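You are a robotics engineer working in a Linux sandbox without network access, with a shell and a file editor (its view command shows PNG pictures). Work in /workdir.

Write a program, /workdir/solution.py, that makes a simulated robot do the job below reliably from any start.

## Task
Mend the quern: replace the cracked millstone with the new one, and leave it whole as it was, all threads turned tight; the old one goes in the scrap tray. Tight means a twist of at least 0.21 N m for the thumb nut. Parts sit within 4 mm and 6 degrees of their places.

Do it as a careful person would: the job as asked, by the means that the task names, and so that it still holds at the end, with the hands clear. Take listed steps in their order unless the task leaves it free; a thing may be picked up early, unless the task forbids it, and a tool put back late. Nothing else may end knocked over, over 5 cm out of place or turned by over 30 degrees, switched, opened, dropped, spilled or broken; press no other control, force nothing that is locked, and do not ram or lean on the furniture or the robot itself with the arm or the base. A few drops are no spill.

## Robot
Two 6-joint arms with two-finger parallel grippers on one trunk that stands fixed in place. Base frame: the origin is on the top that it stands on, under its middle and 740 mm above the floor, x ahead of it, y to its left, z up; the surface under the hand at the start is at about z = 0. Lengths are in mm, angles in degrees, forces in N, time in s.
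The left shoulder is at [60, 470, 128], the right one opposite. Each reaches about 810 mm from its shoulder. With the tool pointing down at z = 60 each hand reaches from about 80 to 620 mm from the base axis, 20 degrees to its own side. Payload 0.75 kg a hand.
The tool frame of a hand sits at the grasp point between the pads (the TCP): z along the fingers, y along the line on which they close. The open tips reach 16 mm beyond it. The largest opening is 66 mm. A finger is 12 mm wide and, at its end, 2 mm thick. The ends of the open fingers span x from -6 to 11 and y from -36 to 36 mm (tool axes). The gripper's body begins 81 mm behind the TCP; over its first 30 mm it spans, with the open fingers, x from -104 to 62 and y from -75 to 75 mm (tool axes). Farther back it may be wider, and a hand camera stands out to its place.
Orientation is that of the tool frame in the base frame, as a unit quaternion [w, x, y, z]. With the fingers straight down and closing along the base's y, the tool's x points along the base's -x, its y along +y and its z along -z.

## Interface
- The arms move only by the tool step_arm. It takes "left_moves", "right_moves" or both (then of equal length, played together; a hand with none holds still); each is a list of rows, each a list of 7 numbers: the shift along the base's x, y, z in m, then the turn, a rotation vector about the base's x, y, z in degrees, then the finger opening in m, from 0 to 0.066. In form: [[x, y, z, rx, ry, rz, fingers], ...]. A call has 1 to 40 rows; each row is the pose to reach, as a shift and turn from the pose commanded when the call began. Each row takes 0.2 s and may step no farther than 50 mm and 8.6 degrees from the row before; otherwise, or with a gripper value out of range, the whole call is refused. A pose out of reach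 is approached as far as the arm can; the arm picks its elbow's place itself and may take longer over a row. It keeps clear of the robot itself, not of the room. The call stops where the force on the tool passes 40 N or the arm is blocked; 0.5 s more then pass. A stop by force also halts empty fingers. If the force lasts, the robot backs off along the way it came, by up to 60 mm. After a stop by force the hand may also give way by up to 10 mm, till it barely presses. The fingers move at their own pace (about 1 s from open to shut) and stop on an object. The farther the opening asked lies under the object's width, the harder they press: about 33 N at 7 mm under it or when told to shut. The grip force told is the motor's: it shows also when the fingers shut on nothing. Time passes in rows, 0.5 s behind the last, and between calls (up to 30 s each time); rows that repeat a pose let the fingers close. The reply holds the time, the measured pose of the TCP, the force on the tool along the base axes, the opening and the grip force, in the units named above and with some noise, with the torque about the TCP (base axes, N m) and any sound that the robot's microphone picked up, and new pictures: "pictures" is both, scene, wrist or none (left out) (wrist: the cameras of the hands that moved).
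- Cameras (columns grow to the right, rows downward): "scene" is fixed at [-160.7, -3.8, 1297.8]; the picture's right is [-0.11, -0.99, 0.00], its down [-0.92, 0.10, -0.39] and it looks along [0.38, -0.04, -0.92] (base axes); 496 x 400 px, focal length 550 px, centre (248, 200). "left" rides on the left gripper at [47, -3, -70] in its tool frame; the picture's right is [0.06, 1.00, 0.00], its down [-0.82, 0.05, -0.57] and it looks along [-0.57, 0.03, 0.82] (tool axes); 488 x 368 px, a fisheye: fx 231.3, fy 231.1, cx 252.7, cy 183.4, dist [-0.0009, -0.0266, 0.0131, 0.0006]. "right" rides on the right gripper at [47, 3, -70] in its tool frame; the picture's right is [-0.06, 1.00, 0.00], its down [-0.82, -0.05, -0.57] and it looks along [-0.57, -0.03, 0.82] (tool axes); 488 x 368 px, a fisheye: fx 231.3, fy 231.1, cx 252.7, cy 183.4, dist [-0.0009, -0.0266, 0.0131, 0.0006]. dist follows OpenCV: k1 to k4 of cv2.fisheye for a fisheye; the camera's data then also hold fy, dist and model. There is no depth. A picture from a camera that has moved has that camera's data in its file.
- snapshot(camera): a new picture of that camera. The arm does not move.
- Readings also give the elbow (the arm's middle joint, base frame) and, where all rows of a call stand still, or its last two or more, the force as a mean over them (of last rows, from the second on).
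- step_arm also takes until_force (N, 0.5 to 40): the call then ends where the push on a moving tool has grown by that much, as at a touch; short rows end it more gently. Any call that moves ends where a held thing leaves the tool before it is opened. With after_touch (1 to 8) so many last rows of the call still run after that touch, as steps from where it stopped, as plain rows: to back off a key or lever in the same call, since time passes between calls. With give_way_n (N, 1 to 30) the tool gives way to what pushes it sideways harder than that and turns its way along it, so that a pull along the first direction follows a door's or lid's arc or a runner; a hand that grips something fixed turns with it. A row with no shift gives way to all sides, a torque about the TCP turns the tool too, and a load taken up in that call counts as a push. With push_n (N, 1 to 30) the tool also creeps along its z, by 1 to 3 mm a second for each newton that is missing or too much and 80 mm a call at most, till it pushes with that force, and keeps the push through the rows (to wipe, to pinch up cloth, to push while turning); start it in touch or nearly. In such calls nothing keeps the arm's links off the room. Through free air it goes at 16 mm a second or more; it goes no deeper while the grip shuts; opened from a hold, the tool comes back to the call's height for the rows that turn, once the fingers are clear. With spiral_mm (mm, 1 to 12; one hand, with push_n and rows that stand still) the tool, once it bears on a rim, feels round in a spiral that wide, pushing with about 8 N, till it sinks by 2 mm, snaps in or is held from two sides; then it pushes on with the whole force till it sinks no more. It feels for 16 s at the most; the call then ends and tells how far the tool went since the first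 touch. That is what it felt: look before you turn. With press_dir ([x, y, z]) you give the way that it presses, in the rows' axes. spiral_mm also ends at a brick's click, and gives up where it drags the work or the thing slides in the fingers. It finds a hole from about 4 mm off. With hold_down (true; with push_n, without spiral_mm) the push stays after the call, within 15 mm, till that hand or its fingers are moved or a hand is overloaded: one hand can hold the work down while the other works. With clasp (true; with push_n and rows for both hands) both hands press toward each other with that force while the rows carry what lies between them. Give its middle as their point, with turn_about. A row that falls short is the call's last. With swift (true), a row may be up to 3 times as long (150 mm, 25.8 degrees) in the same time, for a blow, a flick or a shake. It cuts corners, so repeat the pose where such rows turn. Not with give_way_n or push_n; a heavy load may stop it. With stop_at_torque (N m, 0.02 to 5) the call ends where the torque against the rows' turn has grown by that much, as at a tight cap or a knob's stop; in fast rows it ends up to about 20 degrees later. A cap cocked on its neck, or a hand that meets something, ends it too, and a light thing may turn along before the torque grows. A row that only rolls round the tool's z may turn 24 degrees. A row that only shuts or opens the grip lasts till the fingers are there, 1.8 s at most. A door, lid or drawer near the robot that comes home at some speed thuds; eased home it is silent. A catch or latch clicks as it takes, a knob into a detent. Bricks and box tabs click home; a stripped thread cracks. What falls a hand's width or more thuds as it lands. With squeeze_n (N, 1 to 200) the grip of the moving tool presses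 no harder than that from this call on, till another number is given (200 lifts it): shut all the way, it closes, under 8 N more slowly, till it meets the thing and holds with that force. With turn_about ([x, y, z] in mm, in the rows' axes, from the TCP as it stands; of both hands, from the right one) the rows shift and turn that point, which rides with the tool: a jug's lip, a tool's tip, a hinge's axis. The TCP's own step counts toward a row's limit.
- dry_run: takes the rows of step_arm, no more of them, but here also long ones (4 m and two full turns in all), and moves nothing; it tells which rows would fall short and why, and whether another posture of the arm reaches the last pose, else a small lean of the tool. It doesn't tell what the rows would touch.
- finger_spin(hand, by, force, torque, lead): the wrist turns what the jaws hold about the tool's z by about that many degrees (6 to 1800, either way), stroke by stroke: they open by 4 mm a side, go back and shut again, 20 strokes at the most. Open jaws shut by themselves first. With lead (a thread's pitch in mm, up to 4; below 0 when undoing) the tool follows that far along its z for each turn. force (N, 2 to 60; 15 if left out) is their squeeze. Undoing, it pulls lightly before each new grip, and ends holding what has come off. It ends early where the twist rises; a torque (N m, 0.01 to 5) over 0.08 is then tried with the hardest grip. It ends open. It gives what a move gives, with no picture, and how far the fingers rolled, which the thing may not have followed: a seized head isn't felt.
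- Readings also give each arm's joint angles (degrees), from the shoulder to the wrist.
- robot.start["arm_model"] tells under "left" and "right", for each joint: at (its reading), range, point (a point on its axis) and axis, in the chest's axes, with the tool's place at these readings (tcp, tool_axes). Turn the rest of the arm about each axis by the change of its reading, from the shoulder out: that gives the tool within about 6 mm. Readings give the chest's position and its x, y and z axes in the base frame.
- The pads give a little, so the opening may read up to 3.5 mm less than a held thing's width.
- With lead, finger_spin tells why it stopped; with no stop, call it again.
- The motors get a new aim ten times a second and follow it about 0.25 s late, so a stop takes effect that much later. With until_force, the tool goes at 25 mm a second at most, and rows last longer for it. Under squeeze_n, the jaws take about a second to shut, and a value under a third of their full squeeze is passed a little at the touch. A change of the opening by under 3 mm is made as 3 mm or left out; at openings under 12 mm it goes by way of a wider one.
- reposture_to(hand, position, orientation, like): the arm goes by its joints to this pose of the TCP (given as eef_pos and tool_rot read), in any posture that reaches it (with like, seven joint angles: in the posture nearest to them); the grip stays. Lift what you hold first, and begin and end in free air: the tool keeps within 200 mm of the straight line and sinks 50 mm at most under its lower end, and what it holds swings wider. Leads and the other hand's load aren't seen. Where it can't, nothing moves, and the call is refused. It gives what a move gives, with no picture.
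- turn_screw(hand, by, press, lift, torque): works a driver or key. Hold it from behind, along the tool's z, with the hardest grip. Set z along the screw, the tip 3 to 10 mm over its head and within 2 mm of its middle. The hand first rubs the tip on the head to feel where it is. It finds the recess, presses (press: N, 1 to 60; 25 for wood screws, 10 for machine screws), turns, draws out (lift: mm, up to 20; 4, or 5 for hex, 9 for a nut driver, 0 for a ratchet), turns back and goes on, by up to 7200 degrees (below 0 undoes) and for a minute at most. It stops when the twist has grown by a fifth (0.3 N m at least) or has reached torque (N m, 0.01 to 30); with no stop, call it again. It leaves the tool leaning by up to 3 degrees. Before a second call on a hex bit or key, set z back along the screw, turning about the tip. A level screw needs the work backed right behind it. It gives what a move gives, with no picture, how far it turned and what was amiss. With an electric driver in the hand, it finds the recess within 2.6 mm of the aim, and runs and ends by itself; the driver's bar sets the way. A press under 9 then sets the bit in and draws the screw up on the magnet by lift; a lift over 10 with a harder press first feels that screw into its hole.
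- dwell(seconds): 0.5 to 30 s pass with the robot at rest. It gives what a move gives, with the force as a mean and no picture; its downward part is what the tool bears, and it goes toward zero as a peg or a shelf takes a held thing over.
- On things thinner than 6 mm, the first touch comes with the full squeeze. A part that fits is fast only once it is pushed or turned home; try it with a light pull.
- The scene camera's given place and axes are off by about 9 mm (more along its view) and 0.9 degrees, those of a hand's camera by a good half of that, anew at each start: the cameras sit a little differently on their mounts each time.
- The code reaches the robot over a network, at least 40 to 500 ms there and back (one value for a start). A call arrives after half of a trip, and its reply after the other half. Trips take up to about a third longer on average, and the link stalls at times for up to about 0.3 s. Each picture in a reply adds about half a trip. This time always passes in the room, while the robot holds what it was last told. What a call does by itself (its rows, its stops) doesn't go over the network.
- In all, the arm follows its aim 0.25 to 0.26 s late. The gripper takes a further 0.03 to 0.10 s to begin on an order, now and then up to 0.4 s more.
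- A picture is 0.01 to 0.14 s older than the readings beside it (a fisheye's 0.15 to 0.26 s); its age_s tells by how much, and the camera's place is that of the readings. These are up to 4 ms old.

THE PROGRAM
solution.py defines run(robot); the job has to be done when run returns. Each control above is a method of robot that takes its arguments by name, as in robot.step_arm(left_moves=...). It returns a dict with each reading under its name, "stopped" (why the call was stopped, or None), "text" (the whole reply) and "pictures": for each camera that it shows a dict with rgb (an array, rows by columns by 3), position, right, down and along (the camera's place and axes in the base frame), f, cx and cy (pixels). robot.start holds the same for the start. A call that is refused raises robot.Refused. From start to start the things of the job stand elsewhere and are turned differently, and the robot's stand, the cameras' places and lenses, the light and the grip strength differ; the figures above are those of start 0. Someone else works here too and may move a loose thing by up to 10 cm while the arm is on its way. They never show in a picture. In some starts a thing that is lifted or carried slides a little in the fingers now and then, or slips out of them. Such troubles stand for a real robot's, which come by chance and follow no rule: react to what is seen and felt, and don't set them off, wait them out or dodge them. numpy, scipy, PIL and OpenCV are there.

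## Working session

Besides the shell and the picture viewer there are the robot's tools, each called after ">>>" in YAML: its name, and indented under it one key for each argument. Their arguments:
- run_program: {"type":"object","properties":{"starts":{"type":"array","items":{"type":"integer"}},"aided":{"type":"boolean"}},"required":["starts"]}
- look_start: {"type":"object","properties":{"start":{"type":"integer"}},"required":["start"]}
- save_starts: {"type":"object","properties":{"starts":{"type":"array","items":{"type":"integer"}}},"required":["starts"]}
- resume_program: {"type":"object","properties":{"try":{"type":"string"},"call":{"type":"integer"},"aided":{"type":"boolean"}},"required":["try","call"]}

Start 0 reads:
time: 0.0
left_eef_pos: [315.4, 157.9, 266.5]
left_tool_rot: [-0.005, 0.003, 1.0, 0.006]
left_wrist_force: [-0.1, 0.6, -0.4]
left_torque: [0.02, -0.02, 0.0]
left_grip_width: 66.0
left_grip_force: 0.0
left_joint angles: [50.6, 10.1, 0.0, 69.7, 0.1, 101.2, 50.3]
left_elbow: [130.8, 384.2, 413.1]
right_eef_pos: [329.8, -124.8, 266.2]
right_tool_rot: [-0.004, 0.001, 1.0, -0.005]
right_wrist_force: [-0.2, -0.6, -0.2]
right_torque: [0.0, 0.04, 0.0]
right_grip_width: 66.0
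right_grip_force: 0.1
right_joint angles: [52.0, 18.0, 0.0, 58.3, 0.1, 104.5, 52.1]
right_elbow: [152.1, -351.9, 395.0]
chest position: [-0.2, -0.2, 127.9]
chest axes: [[1.0, -0.0002, 0.0], [0.0002, 1.0, 0.0], [0.0, 0.0, 1.0]]
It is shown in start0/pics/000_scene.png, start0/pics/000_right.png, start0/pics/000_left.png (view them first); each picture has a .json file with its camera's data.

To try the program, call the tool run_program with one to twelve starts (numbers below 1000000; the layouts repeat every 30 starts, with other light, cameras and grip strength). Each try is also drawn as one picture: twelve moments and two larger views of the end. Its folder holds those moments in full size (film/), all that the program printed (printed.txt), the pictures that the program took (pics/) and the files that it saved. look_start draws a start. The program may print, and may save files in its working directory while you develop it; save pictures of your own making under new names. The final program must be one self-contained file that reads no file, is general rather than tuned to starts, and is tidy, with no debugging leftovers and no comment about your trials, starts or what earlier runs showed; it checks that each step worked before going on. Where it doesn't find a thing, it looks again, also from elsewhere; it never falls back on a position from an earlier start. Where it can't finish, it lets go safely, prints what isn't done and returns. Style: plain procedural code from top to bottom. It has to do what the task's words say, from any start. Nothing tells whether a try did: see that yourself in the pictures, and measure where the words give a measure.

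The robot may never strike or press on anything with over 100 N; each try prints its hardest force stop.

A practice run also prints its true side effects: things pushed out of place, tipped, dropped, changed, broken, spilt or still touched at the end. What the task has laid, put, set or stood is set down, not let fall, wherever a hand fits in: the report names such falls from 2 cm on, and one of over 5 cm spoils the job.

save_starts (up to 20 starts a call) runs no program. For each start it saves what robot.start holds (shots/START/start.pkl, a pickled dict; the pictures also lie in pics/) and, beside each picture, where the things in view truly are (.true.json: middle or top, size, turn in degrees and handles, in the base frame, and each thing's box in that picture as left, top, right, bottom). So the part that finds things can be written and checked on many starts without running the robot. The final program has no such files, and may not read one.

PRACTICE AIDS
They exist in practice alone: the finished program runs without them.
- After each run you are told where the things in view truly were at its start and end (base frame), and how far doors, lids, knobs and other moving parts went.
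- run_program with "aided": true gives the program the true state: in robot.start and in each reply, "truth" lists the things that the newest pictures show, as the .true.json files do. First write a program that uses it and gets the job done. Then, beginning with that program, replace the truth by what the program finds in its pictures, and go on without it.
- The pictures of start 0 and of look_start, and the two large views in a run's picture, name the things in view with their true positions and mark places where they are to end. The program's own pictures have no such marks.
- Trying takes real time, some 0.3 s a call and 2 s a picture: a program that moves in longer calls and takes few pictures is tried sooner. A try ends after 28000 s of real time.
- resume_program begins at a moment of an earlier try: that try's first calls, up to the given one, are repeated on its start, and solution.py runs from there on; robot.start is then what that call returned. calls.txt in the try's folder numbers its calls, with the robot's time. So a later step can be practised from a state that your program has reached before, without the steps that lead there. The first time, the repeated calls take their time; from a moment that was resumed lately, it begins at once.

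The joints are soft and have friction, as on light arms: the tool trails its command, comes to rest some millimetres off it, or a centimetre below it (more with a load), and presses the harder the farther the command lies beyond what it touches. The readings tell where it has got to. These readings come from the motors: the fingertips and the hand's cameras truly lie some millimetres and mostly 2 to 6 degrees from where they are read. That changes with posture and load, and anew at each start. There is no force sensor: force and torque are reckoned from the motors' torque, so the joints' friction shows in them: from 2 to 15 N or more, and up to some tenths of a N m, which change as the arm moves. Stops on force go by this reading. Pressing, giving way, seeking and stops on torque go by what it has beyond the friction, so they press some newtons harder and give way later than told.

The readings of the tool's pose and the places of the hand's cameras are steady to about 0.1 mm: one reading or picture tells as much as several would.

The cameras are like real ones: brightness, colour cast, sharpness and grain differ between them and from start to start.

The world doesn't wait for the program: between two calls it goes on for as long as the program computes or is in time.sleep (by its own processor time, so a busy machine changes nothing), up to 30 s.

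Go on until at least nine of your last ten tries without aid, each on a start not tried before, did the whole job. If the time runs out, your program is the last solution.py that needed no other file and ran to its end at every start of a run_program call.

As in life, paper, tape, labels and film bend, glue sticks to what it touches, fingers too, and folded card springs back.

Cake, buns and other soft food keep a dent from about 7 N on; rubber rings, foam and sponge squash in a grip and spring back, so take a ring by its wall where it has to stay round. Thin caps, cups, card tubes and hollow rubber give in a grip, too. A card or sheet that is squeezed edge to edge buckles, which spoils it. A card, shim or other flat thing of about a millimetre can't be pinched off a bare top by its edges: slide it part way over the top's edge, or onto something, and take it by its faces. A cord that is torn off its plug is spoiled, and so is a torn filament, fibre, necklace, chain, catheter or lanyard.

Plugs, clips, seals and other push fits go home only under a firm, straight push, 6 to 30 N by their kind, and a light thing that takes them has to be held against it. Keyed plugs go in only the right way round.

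```bash
cd /workdir; ls -laR . | head -50; cat start0/pics/*.json; nproc; python3 -V; python3 -c "import cv2, numpy, scipy; print(cv2.__version__, numpy.__version__, scipy.__version__)"
```

```text
.:
total 16
drwxr-xr-x  4 agent agent 4096 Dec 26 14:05 .
drwxr-xr-x 22 root  root  4096 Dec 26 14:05 ..
drwxr-xr-x  2 agent agent 4096 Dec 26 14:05 pics
drwxr-xr-x  3 agent agent 4096 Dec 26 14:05 start0

./pics:
total 8
drwxr-xr-x 2 agent agent 4096 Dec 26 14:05 .
drwxr-xr-x 4 agent agent 4096 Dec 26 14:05 ..

./start0:
total 12
drwxr-xr-x 3 agent agent 4096 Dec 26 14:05 .
drwxr-xr-x 4 agent agent 4096 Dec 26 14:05 ..
drwxr-xr-x 2 agent agent 4096 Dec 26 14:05 pics

./start0/pics:
total 836
drwxr-xr-x 2 agent agent   4096 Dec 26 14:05 .
drwxr-xr-x 3 agent agent   4096 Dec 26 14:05 ..
-rw-r--r-- 1 agent agent    270 Jan  1  1970 000_left.json
-rw-r--r-- 1 agent agent 269863 Jan  1  1970 000_left.png
-rw-r--r-- 1 agent agent    274 Jan  1  1970 000_right.json
-rw-r--r-- 1 agent agent 248650 Jan  1  1970 000_right.png
-rw-r--r-- 1 agent agent    195 Jan  1  1970 000_scene.json
-rw-r--r-- 1 agent agent 313712 Jan  1  1970 000_scene.png
{"position": [269.3, 155.1, 336.9], "right": [-0.055, 0.9984, 0.0144], "down": [0.8234, 0.0372, 0.5662], "along": [0.5647, 0.043, -0.8242], "f": 231.3, "cx": 252.7, "cy": 183.4, "fy": 231.1, "dist": [-0.0009, -0.0266, 0.0131, 0.0006], "model": "fisheye", "age_s": 0.196}{"position": [283.5, -121.7, 337.6], "right": [0.0615, 0.998, -0.0095], "down": [0.8223, -0.0453, 0.5672], "along": [0.5657, -0.0427, -0.8235], "f": 231.3, "cx": 252.7, "cy": 183.4, "fy": 231.1, "dist": [-0.0009, -0.0266, 0.0131, 0.0006], "model": "fisheye", "age_s": 0.225}{"position": [-160.7, -3.8, 1297.8], "right": [-0.1093, -0.994, 0.0], "down": [-0.917, 0.1008, -0.3858], "along":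 [0.3835, -0.0422, -0.9226], "f": 549.5, "cx": 248.0, "cy": 200.0, "age_s": 0.055}2
Python 3.13.15
4.12.0 2.3.5 1.16.1
```

View /workdir/start0/pics/000_scene.png

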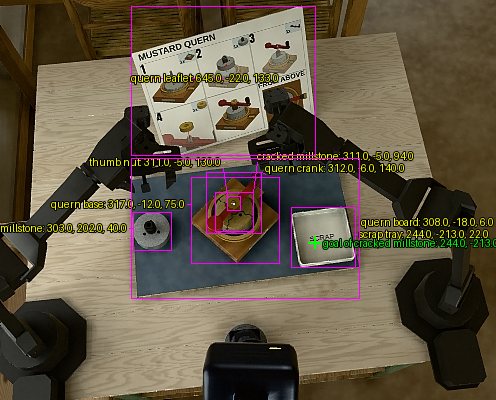

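View /workdir/start0/pics/000_right.png

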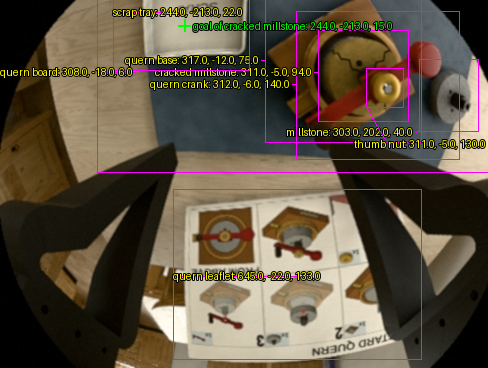

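View /workdir/start0/pics/000_left.png

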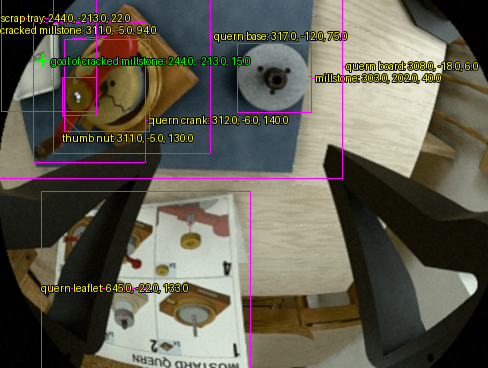

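>>> save_starts:
  starts: [0,1,2,3,4,5,6,7,8,9,10,11,12,13,14,15,16,17,18,19]

```text
shots/0: start.pkl, pics/000_scene.true.json, pics/000_right.true.json, pics/000_left.true.json
shots/1: start.pkl, pics/000_scene.true.json, pics/000_right.true.json, pics/000_left.true.json
shots/2: start.pkl, pics/000_scene.true.json, pics/000_right.true.json, pics/000_left.true.json
shots/3: start.pkl, pics/000_scene.true.json, pics/000_right.true.json, pics/000_left.true.json
shots/4: start.pkl, pics/000_scene.true.json, pics/000_right.true.json, pics/000_left.true.json
shots/5: start.pkl, pics/000_scene.true.json, pics/000_right.true.json, pics/000_left.true.json
shots/6: start.pkl, pics/000_scene.true.json, pics/000_right.true.json, pics/000_left.true.json
shots/7: start.pkl, pics/000_scene.true.json, pics/000_right.true.json, pics/000_left.true.json
shots/8: start.pkl, pics/000_scene.true.json, pics/000_right.true.json, pics/000_left.true.json
shots/9: start.pkl, pics/000_scene.true.json, pics/000_right.true.json, pics/000_left.true.json
shots/10: start.pkl, pics/000_scene.true.json, pics/000_right.true.json, pics/000_left.true.json
shots/11: start.pkl, pics/000_scene.true.json, pics/000_right.true.json, pics/000_left.true.json
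shots/12: start.pkl, pics/000_scene.true.json, pics/000_right.true.json, pics/000_left.true.json
shots/13: start.pkl, pics/000_scene.true.json, pics/000_right.true.json, pics/000_left.true.json
shots/14: start.pkl, pics/000_scene.true.json, pics/000_right.true.json, pics/000_left.true.json
shots/15: start.pkl, pics/000_scene.true.json, pics/000_right.true.json, pics/000_left.true.json
shots/16: start.pkl, pics/000_scene.true.json, pics/000_right.true.json, pics/000_left.true.json
shots/17: start.pkl, pics/000_scene.true.json, pics/000_right.true.json, pics/000_left.true.json
shots/18: start.pkl, pics/000_scene.true.json, pics/000_right.true.json, pics/000_left.true.json
shots/19: start.pkl, pics/000_scene.true.json, pics/000_right.true.json, pics/000_left.true.json
```

>>> look_start:
  start: 1

```text
time: 0.0
left_eef_pos: [293.3, 197.3, 267.1]
left_tool_rot: [-0.004, 0.002, 1.0, 0.005]
left_wrist_force: [0.3, -0.2, 0.4]
left_torque: [-0.01, 0.01, 0.0]
left_grip_width: 66.0
left_grip_force: 0.0
left_joint angles: [49.4, 0.9, 0.0, 81.4, 0.0, 98.4, 49.2]
left_elbow: [102.0, 420.9, 427.0]
right_eef_pos: [283.8, -52.3, 265.8]
right_tool_rot: [-0.003, -0.002, 1.0, -0.006]
right_wrist_force: [0.6, -0.3, 0.6]
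right_torque: [-0.02, 0.03, 0.0]
right_grip_width: 66.0
right_grip_force: 0.0
right_joint angles: [61.8, 28.3, 0.0, 41.9, 0.1, 110.7, 61.5]
right_elbow: [152.2, -298.0, 363.8]
chest position: [0.0, -0.0, 128.1]
chest axes: [[1.0, -0.0002, 0.0], [0.0002, 1.0, 0.0], [0.0, 0.0, 1.0]]
pictures: runs/002_start1/pics/000_scene.png, runs/002_start1/pics/000_right.png, runs/002_start1/pics/000_left.png
```

```bash
cd /workdir; cat shots/0/pics/000_scene.true.json; echo; cat shots/0/pics/000_left.true.json; echo; python3 -c "
import pickle
s=pickle.load(open('shots/0/start.pkl','rb'))
for k,v in s.items():
    if k=='pictures':
        for c,p in v.items():
            print(c,{a:(b.shape if hasattr(b,'shape') and b.ndim==3 else b) for a,b in p.items()})
    else: print(k,repr(v))
"; ls shots/0/pics
```

```text
{"time_s": 0.0, "things": [{"name": "quern base", "centre": [317.0, -12.0, 75.0], "size": [175.0, 156.0, 128.0], "yaw": -48.0, "tilt": 0, "foot_top_z": [11.0, 139.0], "box": [191, 177, 279, 263]}, {"name": "millstone", "centre": [303.0, 202.0, 40.0], "size": [90.0, 90.0, 58.0], "yaw": 93.0, "tilt": 0, "foot_top_z": [11.0, 69.0], "box": [133, 212, 171, 250]}, {"name": "quern crank", "centre": [312.0, -6.0, 140.0], "size": [170.0, 38.0, 49.0], "yaw": -48.0, "tilt": 0, "foot_top_z": [115.0, 164.0], "box": [206, 172, 261, 233]}, {"name": "thumb nut", "centre": [311.0, -5.0, 130.0], "size": [30.0, 30.0, 13.0], "yaw": -48.0, "tilt": 0, "foot_top_z": [124.0, 137.0], "box": [227, 196, 240, 210]}, {"name": "cracked millstone", "centre": [311.0, -5.0, 94.0], "size": [90.0, 90.0, 58.0], "yaw": -48.0, "tilt": 0, "foot_top_z": [65.0, 123.0], "box": [215, 192, 253, 231]}, {"name": "scrap", "top": [244.0, -213.0, 15.0], "size": [129.0, 129.0], "yaw": -88.0}, {"name": "scrap tray", "centre":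 [244.0, -213.0, 22.0], "size": [135.0, 135.0, 22.0], "yaw": -88.0, "tilt": 0, "foot_top_z": [11.0, 33.0], "box": [291, 207, 355, 267]}, {"name": "quern board", "centre": [308.0, -18.0, 6.0], "size": [540.0, 310.0, 11.0], "yaw": -88.0, "tilt": 0, "foot_top_z": [0.0, 11.0], "box": [131, 158, 359, 298]}, {"name": "quern leaflet", "centre": [645.0, -22.0, 133.0], "size": [420.0, 193.0, 265.0], "yaw": -77.0, "tilt": 0, "foot_top_z": [0.0, 265.0], "box": [131, 6, 315, 155]}]}
{"time_s": 0.0, "things": [{"name": "quern base", "centre": [317.0, -12.0, 75.0], "size": [175.0, 156.0, 128.0], "yaw": -48.0, "tilt": 0, "foot_top_z": [11.0, 139.0], "box": [53, -12, 210, 153]}, {"name": "millstone", "centre": [303.0, 202.0, 40.0], "size": [90.0, 90.0, 58.0], "yaw": 93.0, "tilt": 0, "foot_top_z": [11.0, 69.0], "box": [237, 43, 311, 112]}, {"name": "quern crank", "centre": [312.0, -6.0, 140.0], "size": [170.0, 38.0, 49.0], "yaw": -48.0, "tilt": 0, "foot_top_z": [115.0, 164.0], "box": [33, 22, 145, 162]}, {"name": "thumb nut", "centre": [311.0, -5.0, 130.0], "size": [30.0, 30.0, 13.0], "yaw": -48.0, "tilt": 0, "foot_top_z": [124.0, 137.0], "box": [62, 77, 96, 115]}, {"name": "cracked millstone", "centre": [311.0, -5.0, 94.0], "size": [90.0, 90.0, 58.0], "yaw": -48.0, "tilt": 0, "foot_top_z": [65.0, 123.0], "box": [64, 39, 149, 131]}, {"name": "scrap", "top": [244.0, -213.0, 15.0], "size": [129.0, 129.0], "yaw": -88.0}, {"name": "scrap tray", "centre": [244.0, -213.0, 22.0], "size": [135.0, 135.0, 22.0], "yaw": -88.0, "tilt": 0, "foot_top_z": [11.0, 33.0], "box": [1, -14, 96, 111]}, {"name": "quern board", "centre": [308.0, -18.0, 6.0], "size": [540.0, 310.0, 11.0], "yaw": -88.0, "tilt": 0, "foot_top_z": [0.0, 11.0], "box": [-6, -46, 342, 178]}, {"name": "quern leaflet", "centre": [645.0,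 -22.0, 133.0], "size": [420.0, 193.0, 265.0], "yaw": -77.0, "tilt": 0, "foot_top_z": [0.0, 265.0], "box": [41, 191, 250, 384]}]}
stopped None
text 'time: 0.0\nleft_eef_pos: [315.4, 157.9, 266.5]\nleft_tool_rot: [-0.005, 0.003, 1.0, 0.006]\nleft_wrist_force: [-0.1, 0.6, -0.4]\nleft_torque: [0.02, -0.02, 0.0]\nleft_grip_width: 66.0\nleft_grip_force: 0.0\nleft_joint angles: [50.6, 10.1, 0.0, 69.7, 0.1, 101.2, 50.3]\nleft_elbow: [130.8, 384.2, 413.1]\nright_eef_pos: [329.8, -124.8, 266.2]\nright_tool_rot: [-0.004, 0.001, 1.0, -0.005]\nright_wrist_force: [-0.2, -0.6, -0.2]\nright_torque: [0.0, 0.04, 0.0]\nright_grip_width: 66.0\nright_grip_force: 0.1\nright_joint angles: [52.0, 18.0, 0.0, 58.3, 0.1, 104.5, 52.1]\nright_elbow: [152.1, -351.9, 395.0]\nchest position: [-0.2, -0.2, 127.9]\nchest axes: [[1.0, -0.0002, 0.0], [0.0002, 1.0, 0.0], [0.0, 0.0, 1.0]]'
time 0.0
left_eef_pos [315.4, 157.9, 266.5]
left_tool_rot [-0.005, 0.003, 1.0, 0.006]
left_wrist_force [-0.1, 0.6, -0.4]
left_torque [0.02, -0.02, 0.0]
left_grip_width 66.0
left_grip_force 0.0
left_joint angles [50.6, 10.1, 0.0, 69.7, 0.1, 101.2, 50.3]
left_elbow [130.8, 384.2, 413.1]
right_eef_pos [329.8, -124.8, 266.2]
right_tool_rot [-0.004, 0.001, 1.0, -0.005]
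right_wrist_force [-0.2, -0.6, -0.2]
right_torque [0.0, 0.04, 0.0]
right_grip_width 66.0
right_grip_force 0.1
right_joint angles [52.0, 18.0, 0.0, 58.3, 0.1, 104.5, 52.1]
right_elbow [152.1, -351.9, 395.0]
chest position [-0.2, -0.2, 127.9]
chest axes [[1.0, -0.0002, 0.0], [0.0002, 1.0, 0.0], [0.0, 0.0, 1.0]]
scene {'position': array([-160.7,   -3.8, 1297.8]), 'right': array([-0.1093, -0.994 ,  0.    ]), 'down': array([-0.917 ,  0.1008, -0.3858]), 'along': array([ 0.3835, -0.0422, -0.9226]), 'f': 549.5, 'cx': 248.0, 'cy': 200.0, 'age_s': 0.055, 'rgb': (400, 496, 3)}
right {'position': array([ 283.5, -121.7,  337.6]), 'right': array([ 0.0615,  0.998 , -0.0095]), 'down': array([ 0.8223, -0.0453,  0.5672]), 'along': array([ 0.5657, -0.0427, -0.8235]), 'f': 231.3, 'cx': 252.7, 'cy': 183.4, 'fy': 231.1, 'dist': array([-0.0009, -0.0266,  0.0131,  0.0006]), 'model': 'fisheye', 'age_s': 0.225, 'rgb': (368, 488, 3)}
left {'position': array([269.3, 155.1, 336.9]), 'right': array([-0.055 ,  0.9984,  0.0144]), 'down': array([0.8234, 0.0372, 0.5662]), 'along': array([ 0.5647,  0.043 , -0.8242]), 'f': 231.3, 'cx': 252.7, 'cy': 183.4, 'fy': 231.1, 'dist': array([-0.0009, -0.0266,  0.0131,  0.0006]), 'model': 'fisheye', 'age_s': 0.196, 'rgb': (368, 488, 3)}
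arm_model {'left': {'at': [50.64, 10.1, 0.0, 69.67, 0.06, 101.17, 50.34], 'range': [[-175.0, 175.0], [-104.0, 70.0], [0.0, 0.0], [2.0, 178.0], [-175.0, 175.0], [-105.0, 126.0], [-175.0, 175.0]], 'point': [[60.0, 470.0, -48.0], [60.0, 470.0, 0.0], [60.0, 470.0, 0.0], [130.6, 384.0, 284.9], [255.4, 231.8, 320.4], [317.8, 155.7, 338.2], [316.6, 157.0, 233.5]], 'axis': [[0.0, 0.0, -1.0], [0.7732, 0.6342, 0.0], [0.0, 0.0, 0.0], [0.7732, 0.6342, 0.0], [-0.6241, 0.7609, -0.1775], [0.7733, 0.634, -0.0011], [0.0113, -0.0121, 0.9999]], 'slides': [False, False, False, False, False, False, False], 'tcp': [315.6, 158.1, 138.5], 'tool_axes': [[-0.9999, 0.0046, 0.0106], [0.0047, 0.9999, 0.012], [-0.0105, 0.0121, -0.9999]]}, 'right': {'at': [51.99, 18.04, 0.0, 58.27, 0.05, 104.53, 52.05], 'range': [[-175.0, 175.0], [-104.0, 70.0], [0.0, 0.0], [2.0, 178.0], [-175.0, 175.0], [-105.0, 126.0], [-175.0, 175.0]], 'point': [[60.0, -470.0, -48.0], [60.0, -470.0, 0.0], [60.0, -470.0, 0.0], [152.1, -352.2, 266.9], [271.7, -199.1, 314.2], [331.5, -122.5, 337.9], [330.5, -123.7, 233.1]], 'axis': [[0.0, 0.0, 1.0], [-0.7879, 0.6158, 0.0], [0.0, 0.0, 0.0], [-0.7879, 0.6158, 0.0], [0.5983, 0.7655, 0.2367], [-0.788, 0.6156, 0.0009], [-0.0096, -0.0109, -0.9999]], 'slides': [False, False, False, False, False, False, False], 'tcp': [329.7, -124.7, 138.2], 'tool_axes': [[-1.0, 0.0017, 0.0088], [0.0016, 0.9999, -0.0109], [-0.0088, -0.0109, -0.9999]]}}
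000_left.json
000_left.png
000_left.true.json
000_right.json
000_right.png
000_right.true.json
000_scene.json
000_scene.png
000_scene.true.json
```

```bash
cd /workdir; mkdir -p v; python3 -c "
import cv2,numpy as np
ims=[cv2.imread(f'shots/{i}/pics/000_scene.png') for i in range(20)]
print([i.shape for i in ims])
ims=[cv2.resize(i,(496,400)) for i in ims]
for k in range(2):
    cv2.imwrite(f'v/scenes{k}.png',np.vstack([np.hstack(ims[k*9+r*3:k*9+r*3+3]) for r in range(3)]))
a=cv2.imread('shots/0/pics/000_scene.png')
cv2.imwrite('v/a.png',cv2.resize(a[0:310,110:370],None,fx=4,fy=4,interpolation=cv2.INTER_CUBIC))
"
```

```text
[(400, 496, 3), (400, 496, 3), (400, 496, 3), (400, 496, 3), (400, 496, 3), (400, 496, 3), (400, 496, 3), (400, 496, 3), (400, 496, 3), (400, 496, 3), (400, 496, 3), (400, 496, 3), (400, 496, 3), (400, 496, 3), (400, 496, 3), (400, 496, 3), (400, 496, 3), (400, 496, 3), (400, 496, 3), (400, 496, 3)]
```

View /workdir/v/scenes0.png

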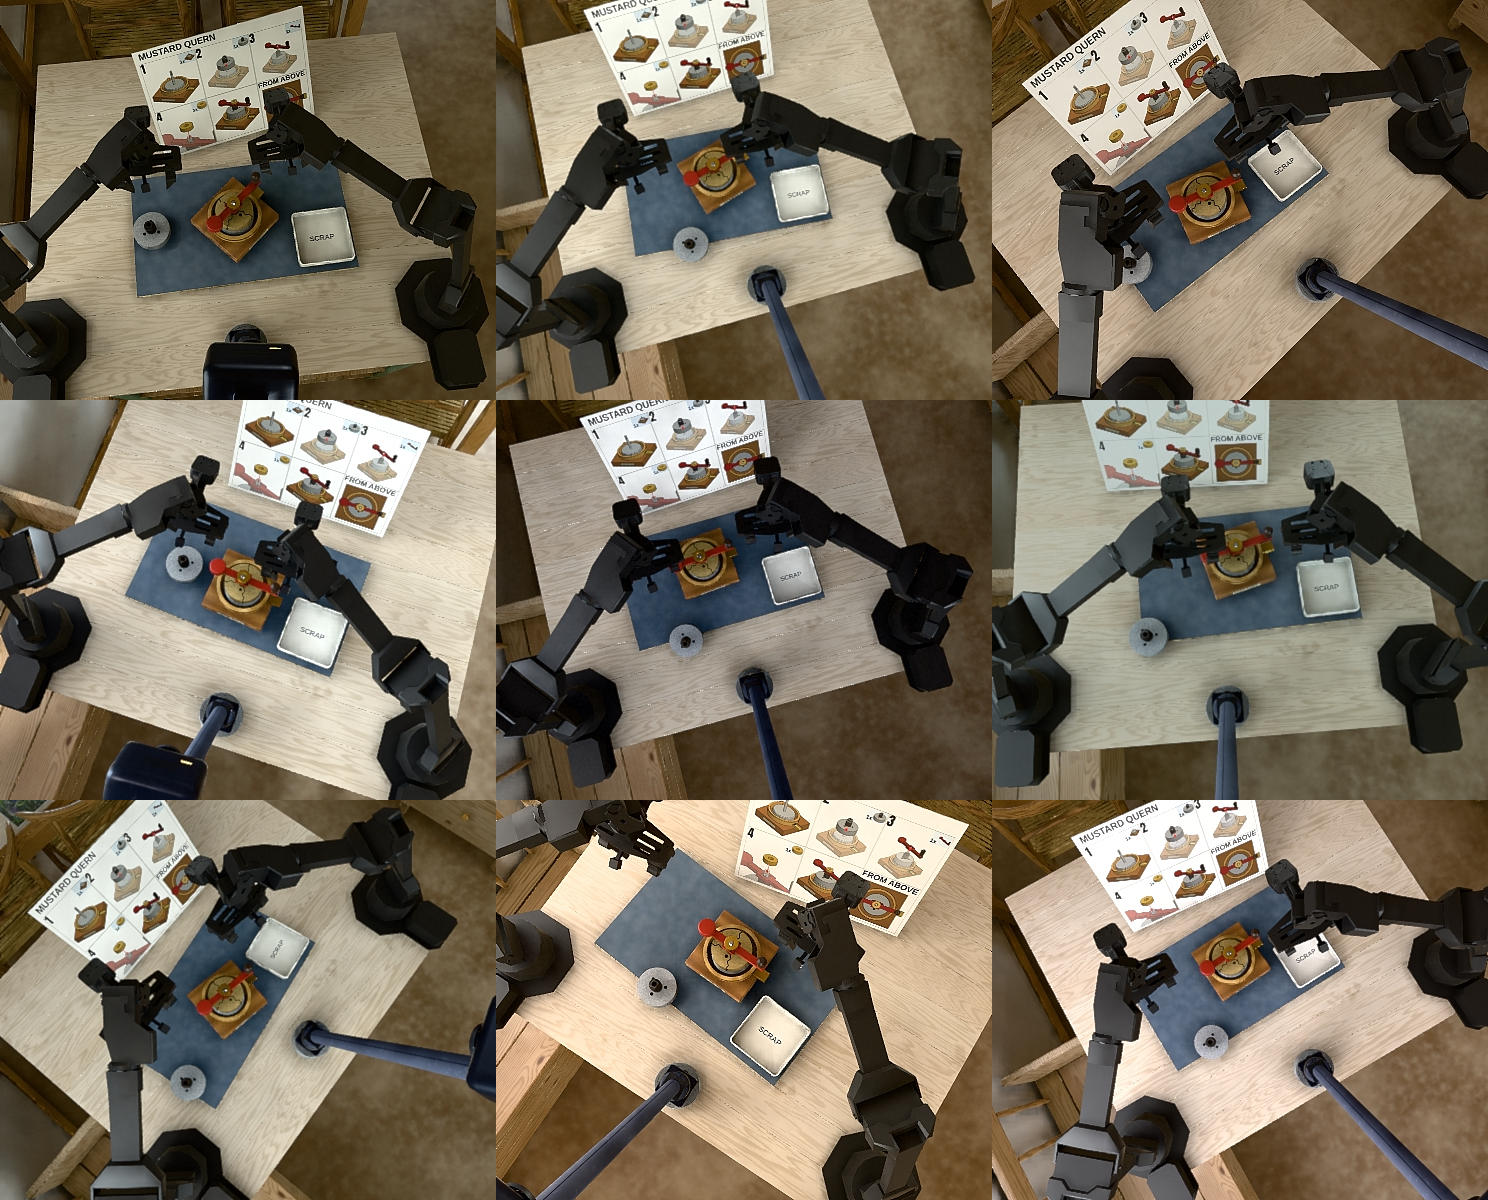

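View /workdir/v/a.png

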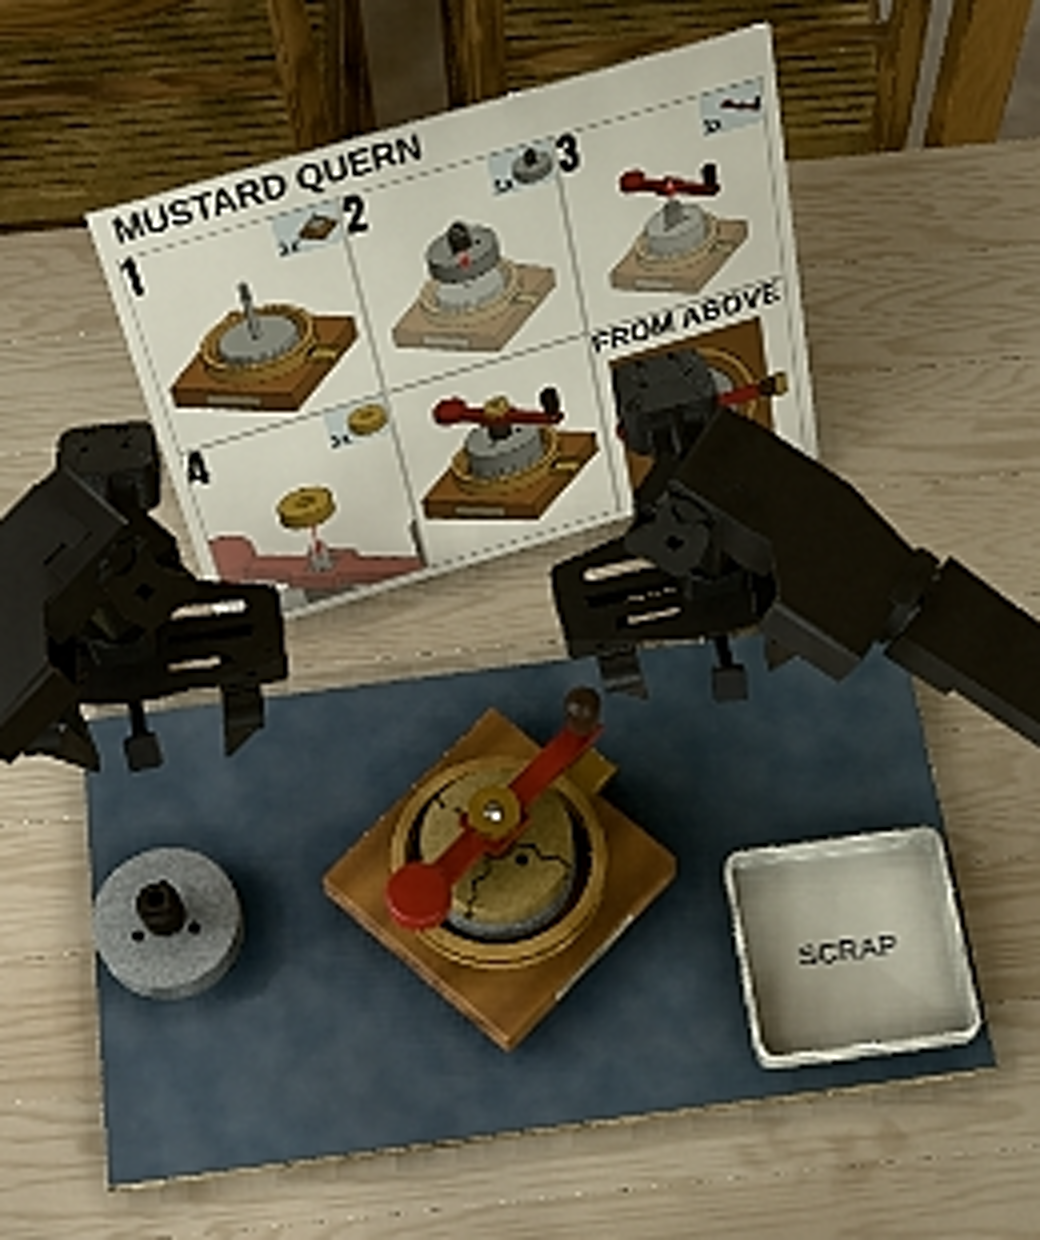

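```bash
cd /workdir; python3 -c "
import json,pickle
for i in range(20):
    t=json.load(open(f'shots/{i}/pics/000_scene.true.json'))['things']
    d={x['name']:x for x in t}
    s=pickle.load(open(f'shots/{i}/start.pkl','rb'))
    def f(n):
        if n not in d: return 'none'
        x=d[n]; return '%s %s y%d'%([int(a) for a in x['centre']],[int(a) for a in x['size']],x['yaw'])
    print(i,'base',f('quern base'),'| new',f('millstone'),'| crank',f('quern crank'),'| nut',f('thumb nut'),'| old',f('cracked millstone'))
    print('     tray',f('scrap tray'),'| board',f('quern board'),'| leaf',f('quern leaflet'), [k for k in d if k not in ('quern base','millstone','quern crank','thumb nut','cracked millstone','scrap','scrap tray','quern board','quern leaflet')], s['left_eef_pos'],s['right_eef_pos'])
"
```

```text
0 base [317, -12, 75] [175, 156, 128] y-48 | new [303, 202, 40] [90, 90, 58] y93 | crank [312, -6, 140] [170, 38, 49] y-48 | nut [311, -5, 130] [30, 30, 13] y-48 | old [311, -5, 94] [90, 90, 58] y-48
     tray [244, -213, 22] [135, 135, 22] y-88 | board [308, -18, 6] [540, 310, 11] y-88 | leaf [645, -22, 133] [420, 193, 265] y-77 [] [315.4, 157.9, 266.5] [329.8, -124.8, 266.2]
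1 base [320, 42, 75] [175, 156, 128] y-73 | new [151, 163, 40] [90, 90, 58] y151 | crank [318, 49, 140] [170, 38, 49] y-73 | nut [317, 51, 130] [30, 30, 13] y-73 | old [317, 51, 94] [90, 90, 58] y-73
     tray [209, -151, 22] [135, 135, 22] y-94 | board [293, 36, 6] [540, 310, 11] y-94 | leaf [655, 30, 133] [420, 193, 265] y-87 [] [293.3, 197.3, 267.1] [283.8, -52.3, 265.8]
2 base [306, 53, 75] [175, 156, 128] y-107 | new [319, 292, 40] [90, 90, 58] y-125 | crank [308, 60, 140] [170, 38, 49] y-107 | nut [309, 62, 130] [30, 30, 13] y-107 | old [309, 62, 94] [90, 90, 58] y-107
     tray [251, -140, 22] [135, 135, 22] y-94 | board [335, 47, 6] [540, 310, 11] y-94 | leaf [631, -14, 133] [420, 193, 265] y-90 [] [278.3, 218.2, 330.6] [280.8, -63.9, 265.4]
3 base [300, 34, 75] [175, 156, 128] y-96 | new [317, 202, 40] [90, 90, 58] y141 | crank [300, 41, 140] [170, 38, 49] y-96 | nut [301, 43, 130] [30, 30, 13] y-96 | old [301, 43, 94] [90, 90, 58] y-96
     tray [250, -147, 22] [135, 135, 22] y-94 | board [334, 41, 6] [540, 310, 11] y-94 | leaf [651, -42, 133] [420, 193, 265] y-92 [] [315.2, 160.5, 266.7] [282.7, -59.0, 265.6]
4 base [360, 40, 75] [175, 156, 128] y-85 | new [164, 147, 39] [90, 90, 58] y-139 | crank [360, 47, 140] [170, 38, 49] y-85 | nut [359, 49, 130] [30, 30, 13] y-85 | old [359, 49, 94] [90, 90, 58] y-85
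     tray [265, -178, 22] [135, 135, 22] y-89 | board [331, 16, 6] [540, 310, 11] y-89 | leaf [654, 7, 133] [420, 193, 265] y-86 [] [322.9, 142.2, 266.5] [333.2, -116.5, 265.4]
5 base [355, -53, 75] [175, 156, 128] y-75 | new [177, 177, 40] [90, 90, 58] y9 | crank [354, -46, 140] [170, 38, 49] y-75 | nut [353, -44, 130] [30, 30, 13] y-75 | old [353, -44, 94] [90, 90, 58] y-75
     tray [268, -263, 22] [135, 135, 22] y-88 | board [330, -67, 6] [540, 310, 11] y-88 | leaf [666, 65, 133] [420, 193, 265] y-91 [] [283.6, 51.9, 265.3] [290.8, -200.4, 266.8]
6 base [243, 43, 75] [175, 156, 128] y-102 | new [187, 289, 40] [90, 90, 58] y-146 | crank [245, 50, 140] [170, 38, 49] y-102 | nut [245, 52, 130] [30, 30, 13] y-102 | old [245, 52, 94] [90, 90, 58] y-102
     tray [226, -149, 22] [135, 135, 22] y-83 | board [272, 51, 6] [540, 310, 11] y-83 | leaf [615, -10, 133] [420, 193, 265] y-90 [] [283.8, 211.6, 298.9] [282.2, -59.9, 286.4]
7 base [312, 50, 75] [175, 156, 128] y-93 | new [158, 163, 40] [90, 90, 58] y-91 | crank [313, 57, 140] [170, 38, 49] y-93 | nut [313, 59, 130] [30, 30, 13] y-93 | old [313, 59, 94] [90, 90, 58] y-93
     tray [205, -114, 22] [135, 135, 22] y-96 | board [293, 71, 6] [540, 310, 11] y-96 | leaf [625, -18, 133] [420, 193, 265] y-79 [] [325.2, 262.7, 267.5] [340.9, -92.0, 265.8]
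8 base [358, 36, 75] [175, 156, 128] y-86 | new [195, 199, 40] [90, 90, 58] y-71 | crank [358, 43, 140] [170, 38, 49] y-86 | nut [357, 46, 130] [30, 30, 13] y-86 | old [357, 46, 94] [90, 90, 58] y-86
     tray [270, -141, 22] [135, 135, 22] y-88 | board [334, 54, 6] [540, 310, 11] y-88 | leaf [648, 20, 133] [420, 193, 265] y-95 [] [343.2, 239.1, 267.0] [275.1, -86.9, 290.9]
9 base [324, 20, 75] [175, 156, 128] y-82 | new [184, 237, 40] [90, 90, 58] y41 | crank [323, 27, 140] [170, 38, 49] y-82 | nut [323, 29, 130] [30, 30, 13] y-82 | old [323, 29, 94] [90, 90, 58] y-82
     tray [254, -211, 22] [135, 135, 22] y-88 | board [316, -16, 6] [540, 310, 11] y-88 | leaf [665, 66, 133] [420, 193, 265] y-89 [] [297.8, 190.5, 266.5] [272.7, -97.1, 301.9]
10 base [293, 71, 75] [175, 156, 128] y-107 | new [275, 271, 40] [90, 90, 58] y146 | crank [295, 78, 140] [170, 38, 49] y-107 | nut [295, 80, 130] [30, 30, 13] y-107 | old [295, 80, 94] [90, 90, 58] y-107
     tray [263, -139, 22] [135, 135, 22] y-79 | board [294, 64, 6] [540, 310, 11] y-79 | leaf [636, 36, 133] [420, 193, 265] y-84 [] [293.7, 196.6, 266.9] [279.7, -68.0, 265.7]
11 base [288, -32, 75] [175, 156, 128] y-83 | new [203, 223, 40] [90, 90, 58] y103 | crank [287, -25, 140] [170, 38, 49] y-83 | nut [287, -22, 130] [30, 30, 13] y-83 | old [287, -22, 94] [90, 90, 58] y-83
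     tray [258, -212, 22] [135, 135, 22] y-90 | board [329, -19, 6] [540, 310, 11] y-90 | leaf [656, -34, 133] [420, 193, 265] y-97 [] [264.2, 116.8, 291.1] [301.5, -183.8, 266.7]
12 base [289, -25, 75] [175, 156, 128] y-72 | new [228, 187, 40] [90, 90, 58] y-53 | crank [287, -18, 140] [170, 38, 49] y-72 | nut [286, -16, 130] [30, 30, 13] y-72 | old [286, -16, 94] [90, 90, 58] y-72
     tray [267, -230, 22] [135, 135, 22] y-88 | board [330, -34, 6] [540, 310, 11] y-88 | leaf [636, -16, 133] [420, 193, 265] y-93 [] [276.0, 83.1, 287.7] [326.4, -133.6, 266.3]
13 base [253, 71, 75] [175, 156, 128] y-83 | new [185, 324, 40] [90, 90, 58] y13 | crank [252, 79, 140] [170, 38, 49] y-83 | nut [252, 81, 130] [30, 30, 13] y-83 | old [252, 81, 94] [90, 90, 58] y-83
     tray [222, -131, 22] [135, 135, 22] y-91 | board [297, 61, 6] [540, 310, 11] y-91 | leaf [600, 62, 133] [420, 193, 265] y-93 [] [360.9, 343.3, 305.5] [287.5, -30.6, 265.9]
14 base [335, 81, 75] [175, 156, 128] y-75 | new [117, 173, 36] [90, 90, 58] y174 | crank [333, 88, 140] [170, 38, 49] y-75 | nut [333, 90, 130] [30, 30, 13] y-75 | old [333, 90, 94] [90, 90, 58] y-75
     tray [272, -154, 22] [135, 135, 22] y-82 | board [314, 47, 6] [540, 310, 11] y-82 | leaf [654, 0, 133] [420, 193, 265] y-90 [] [288.2, 204.9, 300.1] [285.8, -42.3, 265.1]
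15 base [299, -6, 75] [175, 156, 128] y-102 | new [127, 166, 38] [90, 90, 58] y159 | crank [300, 1, 140] [170, 38, 49] y-102 | nut [301, 3, 130] [30, 30, 13] y-102 | old [301, 3, 94] [90, 90, 58] y-102
     tray [234, -200, 22] [135, 135, 22] y-88 | board [298, -5, 6] [540, 310, 11] y-88 | leaf [656, -33, 133] [420, 193, 265] y-92 [] [335.6, 108.2, 265.9] [320.0, -148.1, 266.2]
16 base [296, 56, 75] [175, 156, 128] y-78 | new [254, 285, 40] [90, 90, 58] y-81 | crank [295, 63, 140] [170, 38, 49] y-78 | nut [294, 65, 130] [30, 30, 13] y-78 | old [294, 65, 94] [90, 90, 58] y-78
     tray [269, -150, 22] [135, 135, 22] y-87 | board [328, 46, 6] [540, 310, 11] y-87 | leaf [624, -31, 133] [420, 193, 265] y-92 [] [266.9, 233.3, 318.1] [285.2, -44.8, 265.3]
17 base [336, 3, 75] [175, 156, 128] y-108 | new [147, 252, 40] [90, 90, 58] y46 | crank [338, 10, 140] [170, 38, 49] y-108 | nut [339, 12, 130] [30, 30, 13] y-108 | old [339, 12, 94] [90, 90, 58] y-108
     tray [251, -199, 22] [135, 135, 22] y-87 | board [310, -2, 6] [540, 310, 11] y-87 | leaf [659, -31, 133] [420, 193, 265] y-95 [] [313.9, 162.3, 293.3] [320.0, -147.7, 266.1]
18 base [298, 70, 75] [175, 156, 128] y-103 | new [213, 339, 36] [90, 90, 58] y-118 | crank [299, 78, 140] [170, 38, 49] y-103 | nut [300, 80, 130] [30, 30, 13] y-103 | old [300, 80, 94] [90, 90, 58] y-103
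     tray [276, -146, 22] [135, 135, 22] y-85 | board [330, 52, 6] [540, 310, 11] y-85 | leaf [651, 42, 133] [420, 193, 265] y-88 [] [328.8, 257.7, 266.7] [283.5, -51.8, 265.4]
19 base [340, -37, 75] [175, 156, 128] y-71 | new [290, 180, 40] [90, 90, 58] y-75 | crank [338, -30, 140] [170, 38, 49] y-71 | nut [337, -28, 130] [30, 30, 13] y-71 | old [337, -28, 94] [90, 90, 58] y-71
     tray [265, -263, 22] [135, 135, 22] y-84 | board [314, -63, 6] [540, 310, 11] y-84 | leaf [630, 67, 133] [420, 193, 265] y-94 [] [328.4, 128.9, 265.5] [319.3, -149.5, 266.8]
```

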